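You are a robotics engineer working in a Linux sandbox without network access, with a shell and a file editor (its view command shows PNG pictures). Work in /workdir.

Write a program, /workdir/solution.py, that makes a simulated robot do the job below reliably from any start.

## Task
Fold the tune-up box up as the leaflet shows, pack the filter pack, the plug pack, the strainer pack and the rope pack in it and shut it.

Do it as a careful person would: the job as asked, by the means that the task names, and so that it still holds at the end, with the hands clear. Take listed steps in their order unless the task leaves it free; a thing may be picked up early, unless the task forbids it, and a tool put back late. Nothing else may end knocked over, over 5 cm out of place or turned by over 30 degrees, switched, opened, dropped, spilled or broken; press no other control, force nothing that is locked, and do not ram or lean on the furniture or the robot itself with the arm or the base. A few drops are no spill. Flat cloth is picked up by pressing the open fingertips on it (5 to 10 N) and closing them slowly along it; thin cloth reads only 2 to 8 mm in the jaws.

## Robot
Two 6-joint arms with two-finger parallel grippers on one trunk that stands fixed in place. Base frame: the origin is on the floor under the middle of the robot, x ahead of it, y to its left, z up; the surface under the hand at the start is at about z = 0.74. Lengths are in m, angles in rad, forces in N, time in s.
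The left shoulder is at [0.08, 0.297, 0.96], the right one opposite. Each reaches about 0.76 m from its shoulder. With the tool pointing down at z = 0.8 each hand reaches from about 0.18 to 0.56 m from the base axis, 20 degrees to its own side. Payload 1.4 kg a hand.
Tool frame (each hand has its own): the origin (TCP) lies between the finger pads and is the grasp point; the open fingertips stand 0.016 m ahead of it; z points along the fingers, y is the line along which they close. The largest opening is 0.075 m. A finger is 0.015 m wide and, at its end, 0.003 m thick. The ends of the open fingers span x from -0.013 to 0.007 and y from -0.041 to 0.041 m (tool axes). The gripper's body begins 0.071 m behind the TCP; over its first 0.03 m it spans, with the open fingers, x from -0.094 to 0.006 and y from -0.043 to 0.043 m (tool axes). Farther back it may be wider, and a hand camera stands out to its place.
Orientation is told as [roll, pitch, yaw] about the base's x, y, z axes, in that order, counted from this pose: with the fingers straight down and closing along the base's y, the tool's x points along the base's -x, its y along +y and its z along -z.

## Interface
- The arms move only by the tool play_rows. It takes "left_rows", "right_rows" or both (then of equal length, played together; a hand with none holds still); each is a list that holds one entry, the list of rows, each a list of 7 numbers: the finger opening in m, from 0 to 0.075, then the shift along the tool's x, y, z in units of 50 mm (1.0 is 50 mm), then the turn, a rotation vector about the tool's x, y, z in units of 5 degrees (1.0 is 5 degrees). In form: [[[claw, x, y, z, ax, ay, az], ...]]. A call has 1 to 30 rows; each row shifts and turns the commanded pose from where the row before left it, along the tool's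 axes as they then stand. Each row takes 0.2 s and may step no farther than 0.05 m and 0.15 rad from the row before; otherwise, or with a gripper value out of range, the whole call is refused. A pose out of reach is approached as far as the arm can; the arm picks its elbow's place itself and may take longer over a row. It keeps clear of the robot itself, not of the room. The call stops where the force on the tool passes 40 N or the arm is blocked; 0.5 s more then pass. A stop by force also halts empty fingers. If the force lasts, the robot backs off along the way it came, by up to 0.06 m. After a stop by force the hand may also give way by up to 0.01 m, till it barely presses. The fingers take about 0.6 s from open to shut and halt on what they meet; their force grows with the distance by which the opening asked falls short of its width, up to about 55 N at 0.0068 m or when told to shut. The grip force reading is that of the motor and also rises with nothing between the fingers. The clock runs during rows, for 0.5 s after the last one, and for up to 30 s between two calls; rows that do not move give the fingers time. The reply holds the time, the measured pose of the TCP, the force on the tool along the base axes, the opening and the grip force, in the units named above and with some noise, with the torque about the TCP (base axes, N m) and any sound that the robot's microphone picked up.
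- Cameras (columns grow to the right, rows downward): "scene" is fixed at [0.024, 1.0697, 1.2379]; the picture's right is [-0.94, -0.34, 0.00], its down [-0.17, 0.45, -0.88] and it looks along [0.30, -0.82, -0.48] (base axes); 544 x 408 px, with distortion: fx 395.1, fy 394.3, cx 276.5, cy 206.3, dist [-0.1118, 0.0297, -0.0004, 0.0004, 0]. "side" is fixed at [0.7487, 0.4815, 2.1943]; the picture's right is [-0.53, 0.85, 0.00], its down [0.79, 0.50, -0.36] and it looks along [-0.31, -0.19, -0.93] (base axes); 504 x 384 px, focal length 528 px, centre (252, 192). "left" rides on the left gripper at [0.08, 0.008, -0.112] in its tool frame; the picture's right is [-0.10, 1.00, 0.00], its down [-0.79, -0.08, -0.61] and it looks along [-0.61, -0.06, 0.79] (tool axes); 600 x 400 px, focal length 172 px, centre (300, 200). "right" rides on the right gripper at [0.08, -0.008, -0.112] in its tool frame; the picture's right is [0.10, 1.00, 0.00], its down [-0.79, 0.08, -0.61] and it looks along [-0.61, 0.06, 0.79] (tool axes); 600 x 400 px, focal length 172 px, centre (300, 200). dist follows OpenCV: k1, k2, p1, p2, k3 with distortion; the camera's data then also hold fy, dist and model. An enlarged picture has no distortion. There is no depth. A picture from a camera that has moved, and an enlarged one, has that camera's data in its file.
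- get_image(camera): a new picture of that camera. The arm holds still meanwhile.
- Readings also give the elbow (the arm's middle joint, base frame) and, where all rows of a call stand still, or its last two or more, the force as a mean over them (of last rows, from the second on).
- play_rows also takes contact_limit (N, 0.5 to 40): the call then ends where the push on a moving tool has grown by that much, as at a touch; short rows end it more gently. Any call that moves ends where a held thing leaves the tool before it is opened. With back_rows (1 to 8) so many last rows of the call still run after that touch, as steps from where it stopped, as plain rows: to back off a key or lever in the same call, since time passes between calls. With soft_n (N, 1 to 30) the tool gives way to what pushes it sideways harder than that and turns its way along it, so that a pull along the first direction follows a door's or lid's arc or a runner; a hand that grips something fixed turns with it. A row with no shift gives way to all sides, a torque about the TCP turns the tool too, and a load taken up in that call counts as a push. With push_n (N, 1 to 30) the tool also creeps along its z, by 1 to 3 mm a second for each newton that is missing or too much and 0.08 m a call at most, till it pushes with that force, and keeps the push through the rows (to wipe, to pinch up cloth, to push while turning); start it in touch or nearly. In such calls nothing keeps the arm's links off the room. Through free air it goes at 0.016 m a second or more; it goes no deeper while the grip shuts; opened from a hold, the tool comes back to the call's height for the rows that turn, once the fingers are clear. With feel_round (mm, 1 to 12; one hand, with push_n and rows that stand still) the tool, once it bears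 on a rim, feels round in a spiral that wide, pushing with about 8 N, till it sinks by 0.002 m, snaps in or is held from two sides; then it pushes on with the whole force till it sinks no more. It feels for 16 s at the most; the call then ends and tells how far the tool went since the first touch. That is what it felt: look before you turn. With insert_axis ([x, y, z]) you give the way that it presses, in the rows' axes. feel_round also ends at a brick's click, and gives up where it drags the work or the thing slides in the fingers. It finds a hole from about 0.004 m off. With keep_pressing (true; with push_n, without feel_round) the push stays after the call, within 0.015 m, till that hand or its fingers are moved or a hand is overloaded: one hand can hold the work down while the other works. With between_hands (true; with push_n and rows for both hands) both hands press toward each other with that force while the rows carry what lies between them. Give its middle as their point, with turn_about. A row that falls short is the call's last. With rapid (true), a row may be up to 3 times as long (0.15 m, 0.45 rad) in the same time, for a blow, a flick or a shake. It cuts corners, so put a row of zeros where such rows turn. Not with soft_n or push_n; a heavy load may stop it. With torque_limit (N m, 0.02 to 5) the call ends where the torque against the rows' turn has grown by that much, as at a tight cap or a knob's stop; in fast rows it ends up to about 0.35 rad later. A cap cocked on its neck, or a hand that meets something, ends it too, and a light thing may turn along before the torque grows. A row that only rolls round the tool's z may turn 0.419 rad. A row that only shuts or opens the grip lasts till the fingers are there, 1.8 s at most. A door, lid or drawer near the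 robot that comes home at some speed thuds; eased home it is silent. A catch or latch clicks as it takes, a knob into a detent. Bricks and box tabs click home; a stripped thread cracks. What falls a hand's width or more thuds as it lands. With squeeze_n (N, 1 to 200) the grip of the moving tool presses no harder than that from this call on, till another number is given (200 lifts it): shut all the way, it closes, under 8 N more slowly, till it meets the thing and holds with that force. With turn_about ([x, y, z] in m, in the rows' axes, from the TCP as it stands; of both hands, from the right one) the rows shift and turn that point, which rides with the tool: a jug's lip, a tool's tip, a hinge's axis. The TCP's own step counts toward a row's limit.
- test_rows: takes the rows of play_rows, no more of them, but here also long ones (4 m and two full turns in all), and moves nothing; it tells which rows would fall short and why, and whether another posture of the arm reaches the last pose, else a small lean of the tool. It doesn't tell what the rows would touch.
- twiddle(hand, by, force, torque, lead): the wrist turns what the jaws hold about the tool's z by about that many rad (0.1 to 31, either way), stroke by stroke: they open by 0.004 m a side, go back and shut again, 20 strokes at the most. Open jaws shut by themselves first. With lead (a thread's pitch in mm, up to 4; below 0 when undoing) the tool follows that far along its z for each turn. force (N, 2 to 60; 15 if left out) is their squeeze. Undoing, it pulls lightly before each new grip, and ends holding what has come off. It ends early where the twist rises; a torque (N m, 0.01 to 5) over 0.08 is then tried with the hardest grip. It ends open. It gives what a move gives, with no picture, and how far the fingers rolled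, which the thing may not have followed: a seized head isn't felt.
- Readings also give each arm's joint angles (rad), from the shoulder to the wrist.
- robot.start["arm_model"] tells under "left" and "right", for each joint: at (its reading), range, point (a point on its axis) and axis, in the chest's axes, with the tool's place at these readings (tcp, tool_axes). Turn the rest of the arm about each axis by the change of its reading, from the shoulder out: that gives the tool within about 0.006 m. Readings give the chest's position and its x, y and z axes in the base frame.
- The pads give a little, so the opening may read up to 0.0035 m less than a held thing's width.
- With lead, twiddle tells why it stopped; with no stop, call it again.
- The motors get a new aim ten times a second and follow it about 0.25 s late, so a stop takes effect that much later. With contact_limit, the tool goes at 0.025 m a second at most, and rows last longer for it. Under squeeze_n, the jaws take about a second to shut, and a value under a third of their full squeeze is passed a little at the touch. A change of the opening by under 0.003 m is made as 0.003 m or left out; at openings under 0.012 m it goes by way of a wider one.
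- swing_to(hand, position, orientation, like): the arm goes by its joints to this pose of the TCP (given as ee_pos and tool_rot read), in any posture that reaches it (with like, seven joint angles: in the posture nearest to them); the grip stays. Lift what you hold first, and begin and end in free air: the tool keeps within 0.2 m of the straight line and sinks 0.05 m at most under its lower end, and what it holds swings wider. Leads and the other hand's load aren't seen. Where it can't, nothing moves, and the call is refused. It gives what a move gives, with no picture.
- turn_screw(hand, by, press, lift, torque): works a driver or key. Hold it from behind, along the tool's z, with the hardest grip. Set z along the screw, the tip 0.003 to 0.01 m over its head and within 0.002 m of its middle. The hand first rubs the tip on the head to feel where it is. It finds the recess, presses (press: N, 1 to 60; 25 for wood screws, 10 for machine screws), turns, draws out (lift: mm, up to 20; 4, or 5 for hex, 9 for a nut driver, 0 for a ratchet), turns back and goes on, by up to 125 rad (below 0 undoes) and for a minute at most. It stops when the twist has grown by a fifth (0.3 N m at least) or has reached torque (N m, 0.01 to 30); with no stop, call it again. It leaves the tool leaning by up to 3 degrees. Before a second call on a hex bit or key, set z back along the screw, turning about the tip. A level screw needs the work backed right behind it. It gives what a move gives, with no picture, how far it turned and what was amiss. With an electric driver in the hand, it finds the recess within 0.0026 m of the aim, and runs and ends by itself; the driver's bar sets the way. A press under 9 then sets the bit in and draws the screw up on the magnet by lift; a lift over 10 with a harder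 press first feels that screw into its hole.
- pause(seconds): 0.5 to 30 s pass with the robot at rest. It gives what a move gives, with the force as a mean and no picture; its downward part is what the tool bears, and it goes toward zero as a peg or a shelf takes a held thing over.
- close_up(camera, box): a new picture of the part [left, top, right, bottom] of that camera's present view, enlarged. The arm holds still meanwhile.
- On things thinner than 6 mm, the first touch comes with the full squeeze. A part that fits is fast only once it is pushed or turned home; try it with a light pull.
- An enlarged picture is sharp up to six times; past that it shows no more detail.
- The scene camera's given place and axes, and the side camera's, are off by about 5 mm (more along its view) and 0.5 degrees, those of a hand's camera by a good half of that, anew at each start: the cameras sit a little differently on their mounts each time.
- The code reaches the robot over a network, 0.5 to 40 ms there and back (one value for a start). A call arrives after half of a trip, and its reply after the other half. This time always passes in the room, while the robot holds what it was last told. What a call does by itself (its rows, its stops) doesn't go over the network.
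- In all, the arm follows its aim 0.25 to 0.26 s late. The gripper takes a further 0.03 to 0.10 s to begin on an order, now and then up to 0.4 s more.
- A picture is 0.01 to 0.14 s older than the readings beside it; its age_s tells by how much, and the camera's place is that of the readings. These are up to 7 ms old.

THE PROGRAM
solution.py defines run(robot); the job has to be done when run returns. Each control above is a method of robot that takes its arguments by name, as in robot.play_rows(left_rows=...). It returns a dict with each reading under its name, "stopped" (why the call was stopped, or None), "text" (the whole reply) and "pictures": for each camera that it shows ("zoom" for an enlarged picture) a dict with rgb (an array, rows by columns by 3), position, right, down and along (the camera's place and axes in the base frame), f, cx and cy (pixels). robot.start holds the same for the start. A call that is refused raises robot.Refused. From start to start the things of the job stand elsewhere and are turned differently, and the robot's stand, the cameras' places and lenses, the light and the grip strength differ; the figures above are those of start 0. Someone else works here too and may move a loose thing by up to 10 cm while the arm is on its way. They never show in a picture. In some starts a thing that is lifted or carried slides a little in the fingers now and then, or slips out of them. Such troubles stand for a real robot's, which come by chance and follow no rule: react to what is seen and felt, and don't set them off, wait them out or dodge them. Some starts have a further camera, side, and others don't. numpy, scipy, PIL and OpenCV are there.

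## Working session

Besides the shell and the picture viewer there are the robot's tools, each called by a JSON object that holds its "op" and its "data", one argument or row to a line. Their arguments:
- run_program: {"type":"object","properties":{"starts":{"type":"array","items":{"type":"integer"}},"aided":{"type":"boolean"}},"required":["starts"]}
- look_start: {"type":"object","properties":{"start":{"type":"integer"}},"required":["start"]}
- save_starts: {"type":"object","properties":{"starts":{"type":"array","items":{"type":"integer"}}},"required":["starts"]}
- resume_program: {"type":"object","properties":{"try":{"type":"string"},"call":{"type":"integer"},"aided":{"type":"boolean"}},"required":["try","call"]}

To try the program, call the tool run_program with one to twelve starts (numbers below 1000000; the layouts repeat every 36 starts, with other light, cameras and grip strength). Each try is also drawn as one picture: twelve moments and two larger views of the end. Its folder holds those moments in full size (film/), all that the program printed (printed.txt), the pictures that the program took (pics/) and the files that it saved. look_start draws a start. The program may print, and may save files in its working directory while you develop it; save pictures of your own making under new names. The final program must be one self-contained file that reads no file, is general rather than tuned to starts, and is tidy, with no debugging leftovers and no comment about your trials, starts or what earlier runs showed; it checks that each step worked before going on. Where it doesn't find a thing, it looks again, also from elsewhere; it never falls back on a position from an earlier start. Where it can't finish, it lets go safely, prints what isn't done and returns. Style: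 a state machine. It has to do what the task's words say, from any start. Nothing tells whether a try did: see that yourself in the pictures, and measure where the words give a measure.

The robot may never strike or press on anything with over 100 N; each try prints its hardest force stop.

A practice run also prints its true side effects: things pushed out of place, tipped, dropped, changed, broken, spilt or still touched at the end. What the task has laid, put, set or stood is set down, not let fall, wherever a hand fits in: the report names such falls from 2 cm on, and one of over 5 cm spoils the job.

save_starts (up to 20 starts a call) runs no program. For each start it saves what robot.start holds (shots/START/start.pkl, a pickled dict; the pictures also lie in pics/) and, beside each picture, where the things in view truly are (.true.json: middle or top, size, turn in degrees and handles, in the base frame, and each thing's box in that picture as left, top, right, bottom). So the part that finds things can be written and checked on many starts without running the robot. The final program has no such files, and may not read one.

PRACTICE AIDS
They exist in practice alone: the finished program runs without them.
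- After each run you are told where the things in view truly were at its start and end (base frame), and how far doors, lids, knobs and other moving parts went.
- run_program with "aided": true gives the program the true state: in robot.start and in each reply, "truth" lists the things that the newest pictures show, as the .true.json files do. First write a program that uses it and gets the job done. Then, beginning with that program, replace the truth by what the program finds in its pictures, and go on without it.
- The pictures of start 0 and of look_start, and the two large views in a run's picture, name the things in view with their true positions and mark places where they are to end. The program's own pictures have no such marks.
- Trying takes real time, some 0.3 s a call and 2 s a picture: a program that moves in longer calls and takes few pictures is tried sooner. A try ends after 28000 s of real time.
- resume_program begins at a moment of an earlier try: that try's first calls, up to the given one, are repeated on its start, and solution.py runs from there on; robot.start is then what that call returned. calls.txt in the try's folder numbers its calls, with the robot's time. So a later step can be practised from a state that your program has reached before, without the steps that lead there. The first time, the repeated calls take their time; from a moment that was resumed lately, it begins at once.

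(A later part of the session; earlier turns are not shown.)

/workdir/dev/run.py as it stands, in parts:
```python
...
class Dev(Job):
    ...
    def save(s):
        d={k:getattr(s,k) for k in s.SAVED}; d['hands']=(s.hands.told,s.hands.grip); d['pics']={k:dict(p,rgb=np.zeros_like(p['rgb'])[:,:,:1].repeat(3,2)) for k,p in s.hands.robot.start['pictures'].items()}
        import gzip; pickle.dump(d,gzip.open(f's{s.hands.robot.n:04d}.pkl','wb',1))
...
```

```bash
cd /workdir; awk -F'[][]' '$2>=877 && $2<=925' runs/118_start8/log.txt | cut -c1-170 | head -50; grep -n "bear_down" -A22 src/f_plan.py src/g_fold.py | grep -A22 "def bear_down"; sed -n '/^\[87[3-9]\]/p' runs/118_start12/texts.txt | cut -c1-520
```

```text
[877] 1390s sight r plug 394,-64,111 m1.7 p0.53 g0.7
[877] 1390s sight r plug 477,-57,18 m4.2 p0.36 g0.7
[877] 1390s sight r plug 491,-28,73 m37.8 p1.00 g0.7
[877] 1390s    p171 plug off by 2,-2 -1
[877] 1390s == pack
[877] 1390s best take the strainer pack: 16.8
[879] 1397s sight r strainer 377,-482,91 m1.0 p1.00 g1.2
[879] 1397s    p172 strainer off by -2,-5 -0
[883] 1404s took strainer | r -225,-402,7 F=0,-1,0 g=29.4/12N
[884] 1406s == pack
[884] 1406s best set the strainer pack down: 5.0
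[887] 1414s fit r 0 0.86 d=0,1,0
[887] 1414s    v173 at 439,-21,22 
[888] 1414s held strainer -5,-1,0 0,0,0 1.6 0.53
[892] 1420s    !! stopped in row 2 (right hand): the force changed by as much as was asked; the  | r -38,48,28 F=-1,-1,0 g=29.0/10N
[892] 1420s down strainer 19.8 | r -38,48,28 F=-1,-1,0 g=29.0/10N
[892] 1420s RECOVER the strainer pack did not come to rest where it should
[897] 1422s fit s+l+r 130 0.95 d=0,-2,0
[897] 1422s    v177 at 439,-22,22 
[898] 1422s sight s rope 516,-369,149 m0.5 p1.00 g1.5
[898] 1422s    p178 rope off by 0,-6 -0
[898] 1422s == pack
[898] 1422s best set the strainer pack down: 5.0
[900] 1425s fit r 0 0.84 d=-1,1,0
[900] 1425s    v179 at 437,-21,22 
[901] 1425s held strainer -6,-2,0 0,0,0 1.5 0.53
[906] 1431s    !! stopped in row 2 (right hand): the force changed by as much as was asked; the  | r -35,50,28 F=-1,-2,1 g=29.0/10N
[906] 1431s down strainer 19.7 | r -35,50,28 F=-1,-2,1 g=29.0/10N
[906] 1431s RECOVER the strainer pack did not come to rest where it should
[911] 1434s fit s+l+r 130 0.93 d=1,-2,0
[911] 1434s    v183 at 438,-22,22 
[912] 1434s sight s rope 516,-369,149 m0.5 p1.00 g1.5
[912] 1434s    p184 rope off by 0,-6 -0
[912] 1434s == pack
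[912] 1434s best set the strainer pack down: 5.0
[914] 1437s fit r 0 0.88 d=1,-1,0
[914] 1437s    v185 at 439,-24,22 
[915] 1437s held strainer -5,-1,0 0,0,0 1.3 0.53
[919] 1442s    !! stopped in row 2 (right hand): the force changed by as much as was asked; the  | r -38,48,28 F=-2,-1,0 g=29.0/10N
[919] 1442s down strainer 19.5 | r -38,48,28 F=-2,-1,0 g=29.0/10N
[919] 1442s RECOVER the strainer pack did not come to rest where it should
[924] 1444s fit s+l+r 130 0.93 d=-1,1,0
[924] 1444s    v189 at 438,-22,22 
[925] 1444s sight s rope 516,-369,-31 m0.5 p1.00 g1.5
[925] 1444s    p190 rope off by 0,-6 -0
[925] 1444s == pack
[925] 1444s best set the strainer pack down: 5.0
src/g_fold.py:136:    def bear_down(self, hand, T, force, point=TIP_POINT, within=1.5):
src/g_fold.py-137-        """Sets a point of the fingers down at a pose, feels the touch and presses."""
src/g_fold.py-138-        self.home_in(hand, shift(0, 0, HOVER + 4) @ T, within=within)
src/g_fold.py-139-        free = np.clip(self.hands.force(hand)[2], 0, 4)
src/g_fold.py-140-        for depth in (-3, 0, 3, 6, 9):
src/g_fold.py-141-            self.go(hand, shift(0, 0, -depth) @ T, speed=25, settle=1)
src/g_fold.py-142-            if self.hands.force(hand)[2] > 4.5 + free:
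src/g_fold.py-143-                break
src/g_fold.py-144-        else:
src/g_fold.py-145-            raise Trouble("the fingers found nothing to press on")
src/g_fold.py-146-        self.note(f"#touched {depth}", hand)
src/g_fold.py-147-        self.press(hand, T[:3, :3], point, force + 0.3 * (force - self.hands.force(hand)[2]))
src/g_fold.py-148-        self.note("#pressed", hand)
src/g_fold.py-149-
src/g_fold.py-150-    def hold_down(self, hand, T):
src/g_fold.py:151:        self.bear_down(hand, self.hover_over(hand, T, 60, 0), 17, within=4)
src/g_fold.py-152-        self.holder = hand
src/g_fold.py-153-        self.note("#hold", hand)
src/g_fold.py-154-
src/g_fold.py-155-    def lift_off(self, hand, height=60.0, gap=None):
src/g_fold.py-156-        """Stops pressing, opens if asked to, and rises from where the hand really is."""
src/g_fold.py-157-        T = shift(0, 0, 3) @ self.where(hand)
src/g_fold.py-158-        self.go(hand, T, speed=120, settle=1)
[873] play_rows {} time: 1412.9 | left_ee_pos: [0.2483, 0.3927, 0.9328] | left_tool_rot: [0.033, -0.045, 0.093] | left_contact_force: [0.1, 0.2, -0.7] | left_wrist_torque: [0.02, -0.01, -0.03] | left_finger_gap: 0.03 | left_grip_force: 0.0 | left_joint angles: [-0.384, -0.112, 0.0, 2.112, 1.087, 1.588, -0.291] | left_elbow: [0.051, 0.297, 1.222] | right_ee_pos: [0.3882, -0.0763, 0.8284] | right_tool_rot: [0.522, -0.152, -0.085] | right_contact_force: [0.1, -0.2, 1.1] | right_wrist_torque: [0.01, 0.03, -0.02] | righ
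[874] play_rows {} time: 1413.8 | left_ee_pos: [0.2482, 0.3927, 0.9328] | left_tool_rot: [0.033, -0.045, 0.093] | left_contact_force: [-1.1, -0.2, 0.1] | left_wrist_torque: [-0.01, 0.01, -0.01] | left_finger_gap: 0.03 | left_grip_force: 0.0 | left_joint angles: [-0.384, -0.112, 0.0, 2.112, 1.087, 1.588, -0.291] | left_elbow: [0.051, 0.297, 1.222] | right_ee_pos: [0.3887, -0.0759, 0.826] | right_tool_rot: [0.52, -0.15, -0.084] | right_contact_force: [-1.3, -0.3, 1.4] | right_wrist_torque: [0.01, 0.01, -0.01] | right
[875] play_rows {} time: 1415.0 | left_ee_pos: [0.2482, 0.3927, 0.9328] | left_tool_rot: [0.033, -0.045, 0.093] | left_contact_force: [-0.2, -0.3, -0.1] | left_wrist_torque: [-0.02, 0.01, -0.01] | left_finger_gap: 0.03 | left_grip_force: 0.1 | left_joint angles: [-0.384, -0.112, 0.0, 2.112, 1.087, 1.588, -0.291] | left_elbow: [0.051, 0.297, 1.222] | right_ee_pos: [0.3894, -0.0755, 0.8196] | right_tool_rot: [0.522, -0.152, -0.084] | right_contact_force: [-0.4, -1.1, 0.8] | right_wrist_torque: [-0.02, 0.03, 0.0] | ri
[876] play_rows {} time: 1415.9 | left_ee_pos: [0.2482, 0.3927, 0.9328] | left_tool_rot: [0.033, -0.045, 0.093] | left_contact_force: [-0.1, -0.9, -0.5] | left_wrist_torque: [-0.01, -0.01, -0.05] | left_finger_gap: 0.03 | left_grip_force: 0.0 | left_joint angles: [-0.384, -0.112, 0.0, 2.112, 1.087, 1.588, -0.291] | left_elbow: [0.051, 0.297, 1.222] | right_ee_pos: [0.3893, -0.0756, 0.8171] | right_tool_rot: [0.52, -0.15, -0.084] | right_contact_force: [0.2, 1.1, 0.6] | right_wrist_torque: [-0.01, -0.02, 0.0] | righ
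[877] play_rows {} time: 1416.8 | left_ee_pos: [0.2482, 0.3927, 0.9328] | left_tool_rot: [0.033, -0.045, 0.093] | left_contact_force: [-0.6, 0.0, 0.0] | left_wrist_torque: [0.0, -0.03, 0.04] | left_finger_gap: 0.03 | left_grip_force: 0.0 | left_joint angles: [-0.384, -0.112, 0.0, 2.112, 1.087, 1.588, -0.291] | left_elbow: [0.051, 0.297, 1.222] | right_ee_pos: [0.3888, -0.0758, 0.8148] | right_tool_rot: [0.522, -0.15, -0.084] | right_contact_force: [-0.4, 1.0, 1.0] | right_wrist_torque: [0.01, 0.02, -0.02] | right_f
[878] play_rows {} time: 1417.8 | left_ee_pos: [0.2483, 0.3927, 0.9328] | left_tool_rot: [0.033, -0.045, 0.093] | left_contact_force: [-0.6, 0.1, 0.2] | left_wrist_torque: [-0.02, -0.01, 0.0] | left_finger_gap: 0.03 | left_grip_force: 0.1 | left_joint angles: [-0.384, -0.112, 0.0, 2.112, 1.087, 1.588, -0.291] | left_elbow: [0.051, 0.297, 1.222] | right_ee_pos: [0.3896, -0.0749, 0.8122] | right_tool_rot: [0.527, -0.154, -0.084] | right_contact_force: [-0.1, -0.4, 2.6] | right_wrist_torque: [-0.09, 0.03, 0.01] | righ
[879] play_rows {} time: 1418.8 | left_ee_pos: [0.2482, 0.3927, 0.9328] | left_tool_rot: [0.033, -0.045, 0.093] | left_contact_force: [0.2, 0.3, -0.2] | left_wrist_torque: [0.0, 0.01, 0.0] | left_finger_gap: 0.03 | left_grip_force: 0.0 | left_joint angles: [-0.384, -0.112, 0.0, 2.112, 1.087, 1.588, -0.291] | left_elbow: [0.051, 0.297, 1.222] | right_ee_pos: [0.3903, -0.0736, 0.8105] | right_tool_rot: [0.534, -0.154, -0.085] | right_contact_force: [-0.6, -1.0, 1.8] | right_wrist_torque: [0.0, -0.02, 0.04] | right_fi
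```

```bash
cd /workdir; cat src/f_zeyes.py
```

```text
from f_plan import *


# ---------------------------------------------------------------- finding things

PACK_SIZES = {"filter": (100, 52, 26), "plug": (88, 25, 25), "strainer": (70, 30, 28), "rope": (66, 50, 24)}
PACK_GROUND = cuboid((130, 830), (-620, 520), (TABLE_Z, TABLE_Z + 30))
LEAFLET_FACE = frame(rot(Y, 30)) @ shift(0, 0, 153)                # seen from the middle of its lower edge
LEAFLET_HALF = np.array([1.0, 210.0, 150.0])

# Hand postures for learning the arm's errors: place from the point looked at (x, outward, z), yaw, pitch, roll.
LEARNING_POSES = ((-60, 0, 140, -20, 0, 0), (0, -50, 65, -40, 20, 0), (0, -50, 65, -40, 45, 0), (0, 0, 65, -90, 30, 0),
                  (-30, 0, 65, -40, 10, 35), (-30, 0, 65, -40, 10, -35), (-60, 60, 65, 30, 0, 0), (-100, 0, 65, -120, 0, 0))

# Places from which a hand's camera overlooks the table: hand, x, y, and the heading that it faces.
OUTLOOKS = (("right", 370, -330, -75), ("right", 370, -330, 70), ("right", 450, -160, -50), ("right", 450, -160, 100),
            ("left", 430, 130, -90), ("right", 270, -300, 0), ("left", 330, 330, 80))


def half_size(name):
    return np.array(PACK_SIZES[name]) / 2


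def leaflet_pairs(place, depths):
    """Pairs of points just inside and just outside the leaflet's outline."""
    ring = np.array([(0, s, t, 0, 0, np.sign(t)) for s in np.linspace(-0.9, 0.9, 14) for t in (-1, 1)]
                    + [(0, s, t, 0, np.sign(s), 0) for s in (-1, 1) for t in np.linspace(-0.9, 0.9, 10)])
    F = planar(*place, TABLE_Z) @ LEAFLET_FACE
    return [apply(F, np.vstack([ring[:, :3] * LEAFLET_HALF + side * depth * ring[:, 3:] for depth in depths]))
            for side in (-1, 1)]


def pack_patches(view, name):
    """Patches of a pack's colour that could lie on the table, as (outline, place, millimetres per pixel)."""
    patches, wall = [], colour_mask(view, "wall")
    for outline in blobs(colour_mask(view, name) & silhouette(view, [PACK_GROUND]), 7, 8):
        middle = view.on_level(outline.mean(0), TABLE_Z + 14)
        grain = np.linalg.norm(middle - view.pose[:3, 3]) / view.f[0]
        (left, top), (right, bottom) = (np.maximum(outline.mean(0) + s * 45 / grain, 0).astype(int) for s in (-1, 1))
        on_table = np.all(middle >= PACK_GROUND.min(0)) and np.all(middle <= PACK_GROUND.max(0))
        if on_table and wall[top:bottom + 1, left:right + 1].mean() < 0.4:
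            patches.append((outline, middle, grain))
    return patches[:3]


class Eyes(Room):
    """Finds the box, the packs, the leaflet and the table's edges, and keeps track of them."""

    def __init__(self, robot):
        super().__init__(robot)
        self.unsure = set()             # creases whose angles have to be found anew
        self.firm = set()               # creases that are locked
        self.calm = True                # whether the box has been left alone since it was last seen
        self.edges = []

    def inland(self, point):
        """How far a point lies within the table's near edge and right end."""
        return min(normal @ point[:3] - offset for normal, offset in self.edges)

    def outlooks(self):
        """Takes a free hand to one outlook after the other, and names it each time."""
        for hand, x, y, facing in OUTLOOKS:
            T = frame(rot(Z, facing) @ TOOL_DOWN, (x, y, TABLE_Z + 170))
            if not self.carries(hand) and self.ease(hand, [T], OPEN, (), self.blocks()) >= 0:
                self.park(other(hand))
                self.travel(hand, T, grip=OPEN)
                yield hand

    def find_table_edges(self):
        views = []
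        for hand in self.outlooks():
            views.append(self.view(hand))
            near = len(views) > 1 and table_edge(views, X, np.arange(100.0, 420.0, 2), np.arange(-430.0, 600.0, 8))
            end = near and table_edge(views, Y, np.arange(-720.0, -380.0, 2), -np.arange(near[1] + 20, 700.0, 6))
            self.note_edges(views)
            if end:
                self.edges = [near, end]
                return
        raise Trouble("the table's edges are not to be seen")

    def find_leaflet(self):
        self.things.pop("leaflet", None)
        views = [self.view(camera) for camera in ("scene", *HANDS)]
        whites = [colour_mask(view, "leaflet").astype(np.float32) for view in views]
        place, score = locate(lambda at, depths: [(view, white, leaflet_pairs(at, depths)) for view, white in zip(views, whites)],
                              np.array([660.0, 170.0, 0.0]), 300, 25)
        self.note(f"leaflet {ints(place)} {score:.0f}")
        if score < 10:
            raise Trouble("the leaflet is not to be seen")
        self.things["leaflet"] = (planar(*place, TABLE_Z) @ LEAFLET_FACE @ shift(20, 0, 0), LEAFLET_HALF + (24, 10, 5))

    # -- the packs

    def put(self, name, pose):
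        """Enters a pack as lying in the box or elsewhere."""
        self.forget(name)
        inside = inv(self.estimate.frames()["floor"]) @ pose
        u, v, _ = apply(inside, CORNERS * half_size(name)).T
        if self.estimate.angles()["front"] > 60 and np.abs(u).max() < 100 and np.abs(v).max() < 92:
            self.packed[name] = inside, half_size(name)
        else:
            self.things[name] = pose, half_size(name)

    def pose_of(self, name):
        """Where a pack was last seen or put; None if that isn't known."""
        if name in self.packed:
            return self.estimate.frames()["floor"] @ self.packed[name][0]
        return self.things[name][0] if name in self.things else None

    def forget(self, name):
        self.things.pop(name, None)
        self.packed.pop(name, None)

    def sight(self, view, name, doubt):
        """Enters a pack if a picture shows it well enough, lying on the table or on card."""
        half, blocks, found = half_size(name), self.blocks(), []
        level = TABLE_Z + half[2] + 1.5
        for outline, middle, grain in pack_patches(view, name):
            covers = [corners for cover, corners in blocks.between(middle, view.pose[:3, 3]).items() if cover != name]
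            pose, misfit, plain = fit_cuboid(view, outline, half, lambda p: planar(*p, level),
                                             [np.array([*middle[:2], yaw]) for yaw in (0, 60, 120)],
                                             view.robot | silhouette(view, covers))
            self.note(f"#sight {view.name[0]} {name} {ints(pose[:2, 3])},{heading(pose[:, 0]):.0f} m{misfit:.1f} p{plain:.2f} g{grain:.1f}")
            if plain > 0.45 and misfit < 2.5 + 0.8 * grain and (misfit + grain) / plain ** 2 < doubt:
                found.append((misfit / plain, pose))
        if found:
            pose = min(found, key=lambda option: option[0])[1]
            before = self.pose_of(name)
            self.put(name, pose @ planar(0, 0, 180 * (before is not None and pose[:3, 0] @ before[:3, 0] < 0)))
        return bool(found)

    def spot_packs(self, camera, names, doubt=9.0):
        """Looks for packs with one camera, closely where need be; returns the names of those it didn't find."""
        view = self.view(camera) if names else None
        return [name for name in names if not self.sight(view, name, min(doubt, 4.0))
                and not any(self.sight(self.view(camera, middle + CORNERS * (85, 85, 20)), name, doubt)
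                            for _, middle, _ in pack_patches(view, name))]

    def see_pack(self, hand, name, expected):
        """Makes sure that the pack below a hand still lies about where it was."""
        if self.spot_packs(hand, [name], 7.0) and self.spot_packs("scene", [name]):
            self.forget(name)
        if self.pose_of(name) is None or sum(apart(expected, self.pose_of(name))) > 30:
            raise Trouble(f"the {name} pack is not where it was")

    def see_held(self, hand, name, grasp):
        """The grasp (the tool in the pack's frame) as it is now, since the pack may have slid along the fingers."""
        view, tool = self.view(hand), self.where(hand)
        held = tool @ inv(grasp)
        area = silhouette(view, [apply(held, CORNERS * (half_size(name) + (35, 6, 30)))])
        outlines = blobs(colour_mask(view, name) & area, 31, 100)
        if not outlines:
            raise Trouble(f"the {name} pack is not in the fingers")
        pose, misfit, plain = fit_cuboid(view, outlines[0], half_size(name), lambda p: held @ shift(*p, 0),
                                         [np.zeros(2)], view.robot)
        self.note(f"#held {name} {ints((inv(held) @ pose)[:3, 3])} {ints(rotvec((inv(held) @ pose)[:3, :3]))} {misfit:.1f} {plain:.2f}")
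        return inv(pose) @ tool if misfit < 2.5 and plain > 0.3 else grasp

    def find_packs(self, names):
        """Looks for packs with the fixed camera and then, as long as one is missing, from several places."""
        missing = self.spot_packs("scene", names)
        for hand in self.outlooks() if missing else ():
            missing = self.spot_packs(hand, missing)
            if not missing:
                return
        for name in missing:
            self.forget(name)
        if missing:
            raise Trouble("no sight of the pack: " + ", ".join(missing))

    # -- the box

    def assume(self, angles, spread=3.0):
        for crease, angle in angles.items():
            self.estimate.loosen(self.estimate.crease_index(crease), spread, angle)

    def disturbed(self, *creases, drift=4.0):
        """Notes that the box may have slid, and that some creases have new angles."""
        self.unsure.update(creases)
        self.calm = False
        self.estimate.blur(self.estimate.part["place"], [drift, drift, 0.35 * drift])
        for crease, angle in self.estimate.angles().items():
            self.estimate.blur(self.estimate.crease_index(crease), 2.0 if angle > 3 and crease not in self.firm else 0.2)

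    def overview(self, margin=30.0):
        """The fixed camera's picture, enlarged round the box."""
        corners = np.vstack(panel_slabs(self.estimate.frames()))
        return self.view("scene", (corners[None] + margin * CORNERS[:, None]).reshape(-1, 3))

    def fit_box(self, views, span, turn):
        """Searches for the box and takes in what the pictures show of it; returns whether it was found."""
        estimate, place = self.estimate, self.estimate.part["place"]
        before = estimate.x.copy(), estimate.P.copy()
        x = estimate.search(views, span, turn)
        estimate.blur(place, np.abs(x - estimate.x)[place] + (1.5, 1.5, 0.5))
        for crease in sorted(self.unsure, key=CREASES.index):
            estimate.scan(views, x, crease)
        share = estimate.fit(views, x)
        self.note(f"#fit {'+'.join(v.name[0] for v in views)} {span} {share:.2f} d={ints((estimate.x - before[0])[place])}")
        if share < FOUND:
            estimate.x, estimate.P = before
            return False
        for ear in (crease for crease in self.unsure if crease.endswith(" ear")):
            estimate.scan(views, estimate.x, ear)
        if estimate.angles()["back"] < 10:
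            estimate.lying_on = "floor"
        self.unsure, self.calm = set(), True
        return True

    def refind_box(self, views):
        """Searches widely; the box may also have rocked over its back crease."""
        estimate = self.estimate
        for _ in range(2):
            if self.fit_box(views, 130, 30):
                return
            if estimate.angles()["back"] > 10:
                estimate.lying_on = "floor" if estimate.lying_on == "back" else "back"
                self.disturbed("back")
        raise Trouble("the box is not to be made out")

    def look(self, hand):
        """Brings the estimate up to date from where a hand is."""
        expected, calm = self.estimate.frames()["floor"], self.calm
        own = self.view(hand)
        if (calm and self.fit_box([own], 0, 0)) or self.fit_box([own, self.overview()], 24, 8):
            return
        self.refind_box([own, self.overview(130)])
        if calm and sum(apart(expected, self.estimate.frames()["floor"])) > 30:
            raise Trouble("the box is not where it was")

    def find_box(self):
        """Finds the flat blank anywhere on the table."""
        estimate, place = self.estimate, self.estimate.part["place"]
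        scene = self.view("scene")
        estimate.loosen(place, (20, 20, 3), (430, 180, 0))
        estimate.x = estimate.search([scene], 260, 50)
        found = [self.fit_box([scene], 12, 5)] + [self.fit_box([self.view(hand)], 70, 10) for hand in HANDS]
        if sum(found) < 2:
            raise Trouble("the blank is not to be seen")

    # -- learning the errors of arms and cameras

    def learn_arm(self, hand):
        """Looks at the box from many postures."""
        s, middle = side_of(hand), self.estimate.box()[:3, 3]
        middle = arm_base(hand) + (middle - arm_base(hand)) * min(1.0, 450 / np.linalg.norm((middle - arm_base(hand))[:2]))
        self.park(other(hand))
        for x, y, z, yaw, pitch, roll in LEARNING_POSES:
            R = rot(Z, s * yaw) @ rot(Y, -pitch) @ rot(X, s * roll) @ TOOL_DOWN
            poses = (frame(R, (middle[0] + x - back, middle[1] + s * y, TABLE_Z + z + up)) for up in (0, 30, 60) for back in (0, 50))
            T = next((T for T in poses if self.ease(hand, [T], OPEN, (), self.blocks(), 30) >= 10), None)
            if T is not None:
                self.travel(hand, T, grip=OPEN)
                self.fit_box([self.view(hand)], 24, 8)

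    def learn_fingertips(self, hand):
        """Takes a close picture of the open fingertips against flat card; returns whether that worked."""
        frames, blocks, rated = self.estimate.frames(), self.blocks(), []
        for u, v, yaw, pitch in itertools.product((-40, 0, 40), (-150, -100, -50, 0, 50, 200), range(-90, 91, 30), (0, 20)):
            T = frame(rot(Z, yaw) @ rot(Y, -pitch) @ TOOL_DOWN, apply(self.estimate.box(), (u, v, 52)))
            camera = (T @ camera_mount(hand))[:3, 3]
            rays = apply(T, [(6, side * 52, TIP + 8) for side in (-1, 1)]) - camera
            behind = apply(inv(frames["floor"]), camera + rays * (TABLE_Z - camera[2]) / rays[:, 2:])
            if np.all(np.abs(behind[:, 0]) < 80) and np.all(behind[:, 1] > -180) and np.all(behind[:, 1] < 290):
                rated.append((self.ease(hand, [T], OPEN, (), blocks) - 0.02 * abs(yaw) - 0.02 * abs(v) - 0.1 * pitch, T))
        for _, T in sorted((option for option in rated if option[0] > -50), key=lambda option: -option[0])[:3]:
            self.park(other(hand))
            self.travel(hand, T, grip=OPEN)
            self.look(hand)
            close = self.view(hand, apply(self.where(hand), cuboid((-12, 25), (-60, 60), (TIP,))))
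            if self.estimate.fit_fingertips(close, self.hands.gap(hand)):
                self.look(hand)
                return True
        return False
```

```bash
cd /workdir; sed -n '/^\[89[0-3]\]/p' runs/118_start8/texts.txt | sed 's/left_[a-z_ ]*: [^|]*| //g' | cut -c1-900; ls runs/118_start8 | head -30 | tr '\n' ' '; ls runs/118_start8/pics | tail -5; ls runs/118_start8/film
```

```text
[890] play_rows {} time: 1417.0 | right_ee_pos: [0.3862, 0.0203, 0.8021] | right_tool_rot: [-0.023, -0.031, 0.417] | right_contact_force: [-1.0, -0.3, 0.5] | right_wrist_torque: [0.0, 0.03, 0.0] | right_finger_gap: 0.029 | right_grip_force: 10.0 | right_joint angles: [0.756, 1.03, 0.0, 0.99, 1.1, 1.602, 0.339] | right_elbow: [0.239, -0.131, 1.0963] | right joints allow a turn about the tool's z of: [1.745, -2.443] | chest position: [0.0001, -0.0, 0.9599] | chest axes: [[1.0, 0.0, 0.0], [0.0, 1.0, 0.0], [0.0, 0.0, 1.0]] | stops so far: 1, the hardest at 41 N
[891] play_rows {} time: 1417.9 | right_ee_pos: [0.3872, 0.021, 0.799] | right_tool_rot: [-0.019, -0.037, 0.41] | right_contact_force: [3.5, 3.4, -0.1] | right_wrist_torque: [-0.08, -0.02, 0.03] | right_finger_gap: 0.029 | right_grip_force: 10.0 | right_joint angles: [0.754, 1.031, 0.0, 0.998, 1.084, 1.6, 0.344] | right_elbow: [0.2399, -0.1309, 1.0949] | right joints allow a turn about the tool's z of: [1.745, -2.443] | chest position: [0.0001, -0.0, 0.9599] | chest axes: [[1.0, 0.0, 0.0], [0.0, 1.0, 0.0], [0.0, 0.0, 1.0]] | stops so far: 1, the hardest at 41 N
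[892] play_rows {'contact_limit': 10} time: 1419.5 | right_ee_pos: [0.3856, 0.0202, 0.7877] | right_tool_rot: [-0.019, -0.033, 0.412] | right_contact_force: [-0.8, -1.7, -0.3] | right_wrist_torque: [-0.04, 0.02, 0.01] | right_finger_gap: 0.029 | right_grip_force: 10.1 | right_joint angles: [0.756, 1.042, 0.0, 1.025, 1.049, 1.6, 0.344] | right_elbow: [0.241, -0.1302, 1.0931] | right joints allow a turn about the tool's z of: [1.745, -2.443] | chest position: [0.0001, -0.0, 0.9599] | chest axes: [[1.0, 0.0, 0.0], [0.0, 1.0, 0.0], [0.0, 0.0, 1.0]] | stops so far: 1, the hardest at 41 N | stopped in row 2 (right hand): the force on the tool changed by as much as was asked; the commanded pose now lies on the row's line, as far along as the tool got
[893] play_rows {} time: 1420.5 | right_ee_pos: [0.3845, 0.0188, 0.7887] | right_tool_rot: [-0.019, -0.031, 0.41] | right_contact_force: [2.5, 1.8, -1.4] | right_wrist_torque: [0.01, 0.08, 0.03] | right_finger_gap: 0.029 | right_grip_force: 10.3 | right_joint angles: [0.754, 1.033, 0.0, 1.037, 1.047, 1.6, 0.344] | right_elbow: [0.24, -0.1308, 1.095] | right joints allow a turn about the tool's z of: [1.745, -2.443] | chest position: [0.0001, -0.0, 0.9599] | chest axes: [[1.0, 0.0, 0.0], [0.0, 1.0, 0.0], [0.0, 0.0, 1.0]] | stops so far: 1, the hardest at 41 N
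calls.txt e031.pkl e032.pkl e033.pkl e034.pkl e035.pkl e036.pkl film film.png log.txt p007.pkl p008.pkl p037.pkl p038.pkl p040.pkl p041.pkl p043.pkl p044.pkl p046.pkl p119.pkl p120.pkl p121.pkl p122.pkl p153.pkl p156.pkl p157.pkl p161.pkl p162.pkl p163.pkl p164.pkl 996_right.png
997_scene.json
997_scene.png
999_right.json
999_right.png
00_0s.png
01_39s.png
02_128s.png
03_203s.png
04_321s.png
05_500s.png
06_765s.png
07_949s.png
08_1122s.png
09_1358s.png
10_1469s.png
11_1495s.png
```

```bash
cd /workdir; cat src/f_plan.py; sed -n 1,237p src/b_arm.py
```

```text
from e_rig import *


# ---------------------------------------------------------------- keeping clear

FIXED_BALLS = np.array([(60, 300, 978, 60), (60, -300, 978, 60)] + [(-47, 0, z, 27) for z in range(950, 1400, 40)], float)
HAND_HULL = np.array([(x, y, -60, 22) for x in (-88, -45, -2) for y in (-54, 0, 54)]
                     + [(83, 0, -126, 29), (-40, 0, -148, 40), (0, -39, 7, 19), (0, 39, 7, 19)], float)


def panel_block(name, F):
    outline = PANELS[name][3]
    low, high = outline.min(0), outline.max(0)
    return F @ shift(*(low + high) / 2, CARD / 2), np.array([*(high - low) / 2, CARD / 2])


class Blocks:
    """Named cuboids, each a frame at its middle with half its size."""

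    def __init__(self, blocks):
        self.blocks, self.names = blocks, list(blocks)
        self.back = np.array([inv(F) for F, _ in blocks.values()])
        self.half = np.array([half for _, half in blocks.values()])

    def gaps(self, balls):
        """The least distance of each cuboid from the balls."""
        local = balls[:, :3] @ self.back[:, :3, :3].transpose(0, 2, 1) + self.back[:, None, :3, 3]
        out = np.abs(local) - self.half[:, None]
        away = np.linalg.norm(np.maximum(out, 0), axis=2) + np.minimum(out.max(2), 0)
        return (away - balls[:, 3]).min(1)

    def between(self, a, b):
        """The corners of the cuboids that may stand between two points, by name."""
        sides = [np.sign(p) * (np.abs(p) > self.half) for p in (self.back[:, :3] @ (*point, 1) for point in (a, b))]
        return {name: apply(F, CORNERS * half) for (name, (F, half)), both in zip(self.blocks.items(), sides[0] * sides[1])
                if both.max() < 1}


TRUNK = Blocks({"plate": PLATE})


def ball_gap(a, b):
    return (distance.cdist(a[:, :3], b[:, :3]) - a[:, 3:] - b[:, 3]).min()


def body_gap(T, joints):
    """How far an arm is from where the robot stops it short of its own body."""
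    balls = np.vstack([np.c_[apply(T, HAND_HULL[:, :3]), HAND_HULL[:, 3]], arm_balls(T, joints)[len(PALM_BALLS):]])
    return min(TRUNK.gaps(balls)[0], ball_gap(balls, FIXED_BALLS))


def coarse_balls(hand, T, gap):
    return np.vstack([arm_balls(T, posture(hand, T)[2]), finger_balls(T, gap)[::5]])


def leaning(tilt, toward, camera):
    """Tool orientation that leans from the vertical toward one heading, with the camera toward another."""
    return rot(rot(Z, toward) @ Y, tilt) @ aim(-Z, rot(Z, camera) @ X)


def leanings(tilts):
    return [(tilt, leaning(tilt, toward, camera)) for tilt in tilts for camera in range(0, 360, 30)
            for toward in (range(0, 360, 45) if tilt else (0,))]


class Room(Rig):
    """Knows what stands where, and finds ways for the arms."""

    def __init__(self, robot):
        super().__init__(robot)
        self.random = np.random.default_rng(0)
        self.fussiness = 0.0

    def blocks(self, angles=None):
        frames = self.estimate.frames(changes=angles)
        packed = {name: (frames["floor"] @ F, half) for name, (F, half) in self.packed.items()}
        return Blocks({**{name: panel_block(name, F) for name, F in frames.items()}, **self.things, **packed})

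    def joint_room(self, hand, T):
        """How far a true pose is from the arm's limits and from the robot's own body."""
        reading = self.estimate.reading(hand, T)
        _, margin, joints = posture(hand, reading)
        return min(margin, body_gap(reading, joints) - 5)

    def room(self, hand, T, gap, blocks, touched=()):
        """The least distance from the things in the room; the fingers may touch those named."""
        body, fingers = arm_balls(T, posture(hand, T)[2]), finger_balls(T, gap)
        free = [name not in touched for name in blocks.names]
        gaps = [blocks.gaps(body).min(), blocks.gaps(fingers)[free].min(initial=99.0),
                (body[:, 2] - body[:, 3]).min() - TABLE_Z]
        if "table" not in touched:
            gaps.append((fingers[:, 2] - fingers[:, 3]).min() - TABLE_Z)
        return min(gaps)

    def ease(self, hand, poses, gap, touched, blocks, enough=15.0):
        """How comfortably a hand passes through poses; below zero it can't."""
        least = enough
        for T, around in zip(poses, blocks if isinstance(blocks, list) else itertools.repeat(blocks)):
            if posture(hand, T)[1] < -3:
                return -99.0
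            least = min(least, self.joint_room(hand, T) - 5 - self.fussiness, self.room(hand, T, gap, around, touched))
            if least < 0:
                return -99.0
        return least

    def best(self, rated, what):
        score, choice = max(rated, key=lambda option: option[0], default=(-99.0, None))
        self.note(f"#best {what}: {score:.1f}")
        if score < -50:
            raise NoRoom("no room to " + what)
        return choice

    def _way_checker(self, hand, ends, gap, load):
        blocks = self.blocks()
        partner = coarse_balls(other(hand), self.where(other(hand)), self.hands.gap(other(hand)))

        def rooms(q):
            T, reading = self.estimate.tool_at(hand, q), true_pose(hand, q)
            _, margin, joints = posture(hand, reading)
            balls = np.vstack([arm_balls(T, joints), finger_balls(T, gap)[::5]])
            free = self.room(hand, T, gap, blocks)
            if load is not None:
                carried = np.c_[apply(T, load[:, :3]), load[:, 3]]
                free = min(free, blocks.gaps(carried).min(), TRUNK.gaps(carried)[0],
                           (carried[:, 2] - carried[:, 3]).min() - TABLE_Z)
                balls = np.vstack([balls, carried])
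            return np.array([margin, body_gap(reading, joints), ball_gap(balls, partner), free])

        wanted = np.array([6.0, 14.0, 22.0, 25.0])
        at_ends = [(q, rooms(q) - 0.5) for q in ends]

        def is_free(q):
            needed = np.min([wanted] + [r + 0.8 * max(0.0, np.abs(q - end).max() - 2) for end, r in at_ends], axis=0)
            return bool(np.all(rooms(q) >= needed))
        return is_free

    def _find_way(self, start, goal, is_free):
        """Joint waypoints from two random trees that grow toward each other."""
        def steps(a, b):
            return np.linspace(a, b, 2 + int(np.abs(b - a).max() / 2.5))[1:]

        def is_clear(a, b):
            return all(is_free(q) for q in self.random.permutation(steps(a, b)))

        def grow(tree, target):
            branch = min(tree, key=lambda nodes: np.linalg.norm(nodes[-1] - target))
            reached = list(itertools.takewhile(is_free, steps(branch[-1], target)))
            if not reached:
                return None
            tree += [branch + [q] for q in reached[::-1][::6]]
            return branch + [reached[-1]]

        if is_clear(start, goal):
            return [start, goal]
        trees = [[start]], [[goal]]
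        for i in range(600):
            spread = np.array([25, 25, 25, 25, 25, 40]) * self.random.uniform(0.2, 1.5)
            target = start + self.random.uniform() * (goal - start) + spread * self.random.normal(size=6)
            first = grow(trees[i % 2], np.clip(target, JOINT_LOW, JOINT_HIGH))
            second = first and grow(trees[1 - i % 2], first[-1])
            if second and np.allclose(first[-1], second[-1]):
                way = (first + second[-2::-1])[::1 - 2 * (i % 2)]
                for _ in range(25):
                    a, b = sorted(self.random.integers(len(way) - 1, size=2))
                    p, q = (way[k] + self.random.uniform() * (way[k + 1] - way[k]) for k in (a, b))
                    if a < b and is_clear(p, q):
                        way = way[:a + 1] + [p, q] + way[b + 1:]
                return way
        raise Trouble("no free way for the arm")

    def travel(self, hand, T, grip=None, load=None, speed=200.0):
        """Goes to a true pose round everything known; a load is given as balls in the tool frame."""
        self.rebase(hand)
        start = posture(hand, self.hands.told[hand])[0]
        goal, margin, _ = posture(hand, self.estimate.reading(hand, T))
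        if margin < 1:
            raise Trouble("a pose is out of the arm's reach")
        gap = max(self.hands.gap(hand), grip or 0.0)
        way = self._find_way(start, goal, self._way_checker(hand, (start, goal), gap, load))
        along = np.r_[0, np.cumsum([np.abs(b - a).max() + 1e-6 for a, b in zip(way, way[1:])])]
        marks = np.linspace(0, along[-1], 2 + int(along[-1] / 4.5))[1:]
        joints = np.column_stack([np.interp(marks, along, column) for column in np.transpose(way)])
        stopped = self.hands.go(hand, *[true_pose(hand, q) for q in joints], grip=grip, speed=speed, turn=40, settle=1)
        if stopped:
            raise Trouble("the arm was stopped on its way: " + stopped)

    def park(self, hand):
        """Takes a hand to its own side, out of the other one's way."""
        T = frame(TOOL_DOWN, (250, 390 * side_of(hand), 930))
        if apart(self.where(hand), T)[0] > 40:
            self.travel(hand, T)
from a_geom import *


# ---------------------------------------------------------------- arms

JOINT_LOW = np.array([-148.0, -88.0, 2.0, -88.0, 2.0, -118.0])
JOINT_HIGH = np.array([173.0, 118.0, 175.0, 88.0, 178.0, 118.0])
SHOULDER_Z = 960.0
UPPER_ARM, FOREARM, FOREARM_SLOPE = 264.0, math.hypot(245, 60), math.atan2(60, 245)
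WRIST_IN_TOOL = np.array([-44.0, 0.0, -166.3])
JOINT_STIFFNESS = np.array([4.0, 7.0, 5.5, 0.3, 0.3, 0.17])     # N m per degree


def side_of(hand):
    return 1.0 if hand == "left" else -1.0


def arm_base(hand):
    return np.array([60.0, 300.0 * side_of(hand), SHOULDER_Z])


def posture(hand, T):
    """Joint angles for a TCP pose, the margin to the nearest joint limit, and points along the arm."""
    s = side_of(hand)
    wrist = apply(T, WRIST_IN_TOOL)
    d = wrist - arm_base(hand)
    yaw = heading(d)
    plane = rot(Z, yaw)
    R = plane.T @ T[:3, :3]
    pitch = math.atan2(-R[0, 2], -R[2, 2])
    roll = math.degrees(math.asin(max(-1.0, min(1.0, R[1, 2]))))
    rest = (rot(Y, math.degrees(pitch)) @ rot(X, roll)).T @ R @ TOOL_DOWN
    spin = heading(rest[:, 0])
    r = math.hypot(d[0], d[1]) - 20 + 74 * math.sin(pitch)
    h = d[2] + 74 * math.cos(pitch)
    span = math.hypot(r, h)
    spare = UPPER_ARM + FOREARM - span
    span = min(max(span, 30.0), UPPER_ARM + FOREARM - 1e-6)
    upper = math.atan2(h, r) + math.acos((UPPER_ARM ** 2 + span ** 2 - FOREARM ** 2) / (2 * UPPER_ARM * span))
    er, eh = UPPER_ARM * math.cos(upper), UPPER_ARM * math.sin(upper)
    fore = math.degrees(FOREARM_SLOPE - math.atan2(h - eh, r - er))
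    q2 = 90 - math.degrees(upper)
    q = np.array([-s * yaw, q2, 90 + fore - q2, 90 + math.degrees(pitch) - fore, 90 + s * roll, s * spin])
    margin = min(np.min(q - JOINT_LOW), np.min(JOINT_HIGH - q), spare)
    points = [arm_base(hand) + plane @ (20 + a, 0, b) for a, b in ((0, 0), (er, eh), (r, h))] + [wrist]
    return q, margin, np.array(points)


def true_pose(hand, q, errors=np.zeros(27)):
    """The TCP pose for joint readings, given the arm's errors: 6 joint offsets, then 7 link shifts."""
    s = side_of(hand)
    q = q + errors[:6]
    links = ((rot(Z, -s * q[0]), arm_base(hand)), (rot(Y, q[1]), (20, 0, 0)), (rot(Y, q[2] - 90), (0, 0, 264)),
             (rot(Y, q[3] - 90), (245, 0, 60)), (rot(X, s * (q[4] - 90)), (0, 0, -74)),
             (rot(Z, s * q[5]), (0, 0, 0)), (TOOL_DOWN, (-44, 0, -166.3)))
    T = np.eye(4)
    for (R, p), off in zip(links, errors[6:].reshape(7, 3)):
        T = T @ frame(R, p + off)
    return T


def joint_give(hand, q, point):
    """How far each joint gives way per newton along x, y and z at a point of the tool."""
    here = apply(true_pose(hand, q), point)
    levers = np.array([apply(true_pose(hand, q + 0.01 * e), point) - here for e in np.eye(6)]) / math.radians(10)
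    return levers / JOINT_STIFFNESS[:, None]


def camera_mount(hand):
    s = side_of(hand)
    axes = np.array([[-0.0978 * s, -0.7866, -0.6096], [0.9952, -0.0773 * s, -0.0599 * s], [0, -0.6126, 0.7904]])
    return frame(Rotation.from_matrix(axes).as_matrix(), (79.8, 7.8 * s, -112.0))


def cuboid(xs, ys, zs):
    return np.array([(x, y, z) for x in xs for y in ys for z in zs], float)


CORNERS = cuboid((-1, 1), (-1, 1), (-1, 1))


def rod(a, b, radius):
    along = unit(np.subtract(b, a))
    across = unit(np.cross(along, X if abs(along[0]) < 0.8 else Y))
    ring = np.array([rot(along, k * 45) @ across for k in range(8)]) * radius * 1.05
    return np.vstack([a + ring, b + ring])


def gripper_parts(hand, gap):
    """Convex pieces of the gripper in the tool frame."""
    levels = ((TIP, -5, 3), (-14, -35, 7.5), (-42, -64, 19), (-52, -100, 23), (-65, -100, 23))
    parts = []
    for s in (-1, 1):
        rings = [cuboid((x, 7), (s * gap / 2, s * (gap / 2 + t)), (z,)) for z, x, t in levels]
        parts += [np.vstack(pair) for pair in zip(rings, rings[1:])]
    y = 8 * side_of(hand)
    return parts + [cuboid((-97, 7), (-43, 43), (-90, -65)), rod((-44, 0, -90), (-44, 0, -200), 29),
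                    cuboid((68, 98), (y - 12, y + 12), (-135, -105)), rod((-20, 0, -122), (75, y, -124), 6)]


def arm_parts(hand, T):
    """Convex pieces of the arm in the base frame."""
    shoulder, elbow, forearm_end, wrist = posture(hand, T)[2]
    outward = unit(np.cross(T[:3, 2], np.cross(Z, wrist - shoulder)))
    return [rod(shoulder, elbow, 42), rod(elbow, forearm_end, 45), rod(forearm_end, wrist, 40),
            rod(wrist, wrist + 72 * outward, 32), rod(forearm_end, wrist + 55 * outward, 32)]


def build_finger_balls():
    """Balls (x, distance from the pad, z, radius) that fill one finger."""
    balls = []
    for depth in (1.5, 6, 11, 17, 24, 31, 39, 48, 58, 70):
        radius = np.interp(depth, (0, 30, 58, 68), (3, 7.5, 19, 23)) / 2
        back = np.interp(depth, (0, 58, 68), (-5, -64, -100)) + radius
        count = math.ceil((7 - radius - back) / max(5, 1.3 * radius)) + 1
        balls += [(x, radius, TIP - depth, radius) for x in np.linspace(back, 7 - radius, count)]
    return np.array(balls)


FINGER_BALLS = build_finger_balls()
PALM_BALLS = np.array([(x, y, -78, 14) for x in (-84, -64, -44, -24, -6) for y in (-30, -10, 10, 30)]
                      + [(-44, 0, -z, 30) for z in (105, 125, 145, 166)]
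                      + [(83, 0, -120, 24), (50, 0, -123, 12), (25, 0, -123, 12), (0, 0, -122, 12)], float)


def finger_balls(T, gap):
    x, y, z, radius = FINGER_BALLS.T
    centres = np.vstack([np.c_[x, s * (gap / 2 + y), z] for s in (-1, 1)])
    return np.c_[apply(T, centres), np.tile(radius, 2)]


def arm_balls(T, joints):
    """Balls (centre, radius) round the gripper's body and the arm, in the base frame."""
    shoulder, elbow, forearm_end, wrist = joints
    outward = unit(np.cross(T[:3, 2], np.cross(Z, wrist - shoulder)))
    arm = [(*forearm_end, 52), (*(wrist + 65 * outward), 38), (*((forearm_end + wrist) / 2 + 58 * outward), 34)]
    arm += [(*(forearm_end + s * (elbow - forearm_end)), 36) for s in (0.2, 0.4, 0.6, 0.8)]
    return np.vstack([np.c_[apply(T, PALM_BALLS[:, :3]), PALM_BALLS[:, 3]], arm])


class Hands:
    """Moves the two tools through absolute poses and keeps track of what they were told."""

    def __init__(self, robot):
        self.robot = robot
        self.reply = robot.start
        self.told = {h: self.pose(h) for h in HANDS}
        self.grip = {h: OPEN for h in HANDS}
        self.heard_click = False

    def pose(self, hand):
        R = Rotation.from_euler("xyz", self.reply[hand + "_tool_rot"]).as_matrix() @ TOOL_DOWN
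        return frame(R, 1000 * np.array(self.reply[hand + "_ee_pos"]))

    def force(self, hand):
        return np.array(self.reply[hand + "_contact_force"], float)

    def gap(self, hand):
        return 1000 * self.reply[hand + "_finger_gap"]

    def move(self, paths, speed=150.0, turn=35.0, grips=None, settle=0, **options):
        """Follows the waypoints {hand: [pose, ...]}, with one opening for all of them or one for each.

        Two hands pass their waypoints together. Card that slides out of open fingers doesn't end the move.
        Returns why the robot stopped early, or None.
        """
        step, twist = min(0.2 * speed, 45.0), min(0.2 * turn, 8.0)
        count = max(1, *(len(p) for p in paths.values()))
        stops, openings = {}, {}
        for h, path in paths.items():
            stops[h] = [self.told[h], *path]
            stops[h] += stops[h][-1:] * (count - len(path))
            wanted = (grips or {}).get(h, self.grip[h])
            openings[h] = [self.grip[h], *wanted] if np.ndim(wanted) else [wanted] * (count + 1)
        marks = []
        for i in range(count):
            legs = [apart(*s[i:i + 2]) for s in stops.values()]
            n = max(1, math.ceil(max(max(d / step, a / twist) for d, a in legs) - 1e-6))
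            marks += [(i, (k + 1) / n) for k in range(n)]
        marks += marks[-1:] * settle
        for first in range(0, len(marks), 30):
            tracks, rows = {}, {}
            for h in paths:
                part = marks[first:first + 30]
                tracks[h] = [self.told[h]] + [blend(*stops[h][i:i + 2], s) for i, s in part]
                widths = [np.clip(np.interp(s, (0, 1), openings[h][i:i + 2]), 0, OPEN) for i, s in part]
                rows[h + "_rows"] = [[self._row(*leg) for leg in zip(widths, tracks[h], tracks[h][1:])]]
                self.grip[h] = float(widths[-1])
            self.reply = self.robot.play_rows(**rows, **options)
            self.heard_click |= "click" in str(self.reply.get("heard"))
            stopped = self.reply["stopped"] or ("out of reach" if "out of reach" in self.reply["text"] else None)
            for h, track in tracks.items():
                self.told[h] = self._told_after(h, track, stopped)
            slip = re.search(r"row (\d+) \((\w+) hand\).*left the tool", stopped or "")
            if slip and self.grip[slip[2]] > 0:
                i = part[min(int(slip[1]), len(part)) - 1][0]
                return self.move({h: stops[h][i + 1:] for h in paths}, speed, turn,
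                                 {h: openings[h][i + 1:] for h in paths}, settle, **options)
            if stopped:
                return stopped
        return None

    @staticmethod
    def _row(width, A, B):
        step = inv(A) @ B
        return [float(width) / 1000] + (step[:3, 3] / 50).tolist() + (rotvec(step[:3, :3]) / 5).tolist()

    def _told_after(self, hand, track, stopped):
        if not stopped:
            return track[-1]
        here = self.pose(hand)
        if "row's line" not in stopped and (stopped != "out of reach" or np.linalg.norm(self.force(hand)) < 6):
            return here
        fine = [blend(a, b, s) for a, b in zip(track, track[1:]) for s in np.linspace(0, 1, 21)]
        return min(fine, key=lambda T: np.dot(apart(T, here), (1.0, 0.5)))

    def go(self, hand, *poses, grip=None, **options):
        return self.move({hand: list(poses)}, grips=None if grip is None else {hand: grip}, **options)

    def set_grip(self, hand, width, **options):
        return self.go(hand, grip=width, settle=1, **options)

    def pause(self, seconds):
        self.reply = self.robot.pause(seconds=seconds)

    def picture(self, camera, box=None):
        """A picture; a hand's camera takes it again as long as the arm is still creeping."""
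        for _ in range(4):
            if box is None:
                picture = self.robot.get_image(camera=camera)["pictures"][camera]
            else:
                picture = self.robot.close_up(camera=camera, box=[int(round(b)) for b in box])["pictures"]["zoom"]
            if camera not in HANDS or math.dist(1000 * np.array(picture["position"]),
                                                (self.pose(camera) @ camera_mount(camera))[:3, 3]) < 2.5:
                break
            self.pause(0.5)
        return picture
```

```bash
cd /workdir; ls runs/118_start8/pics | grep -E "^(88[0-9]|89[0-9])" | tr '\n' ' '; python3 - <<'E'
from PIL import Image
import glob
fs=[f for f in sorted(glob.glob('/workdir/runs/118_start8/pics/*.png')) if 886<=int(f.split('/')[-1].split('_')[0])<=897]
print(fs)
ims=[Image.open(f).convert('RGB') for f in fs]
W=Image.new('RGB',(1800,900))
for i,im in enumerate(ims[:6]):
    im.thumbnail((600,450)); W.paste(im,((i%3)*600,(i//3)*450))
W.save('/workdir/view/a.png')
E
```

```text
880_right.json 880_right.png 889_right.json 889_right.png 890_right.json 890_right.png 897_right.json 897_right.png 899_right.json 899_right.png ['/workdir/runs/118_start8/pics/889_right.png', '/workdir/runs/118_start8/pics/890_right.png', '/workdir/runs/118_start8/pics/897_right.png']
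```

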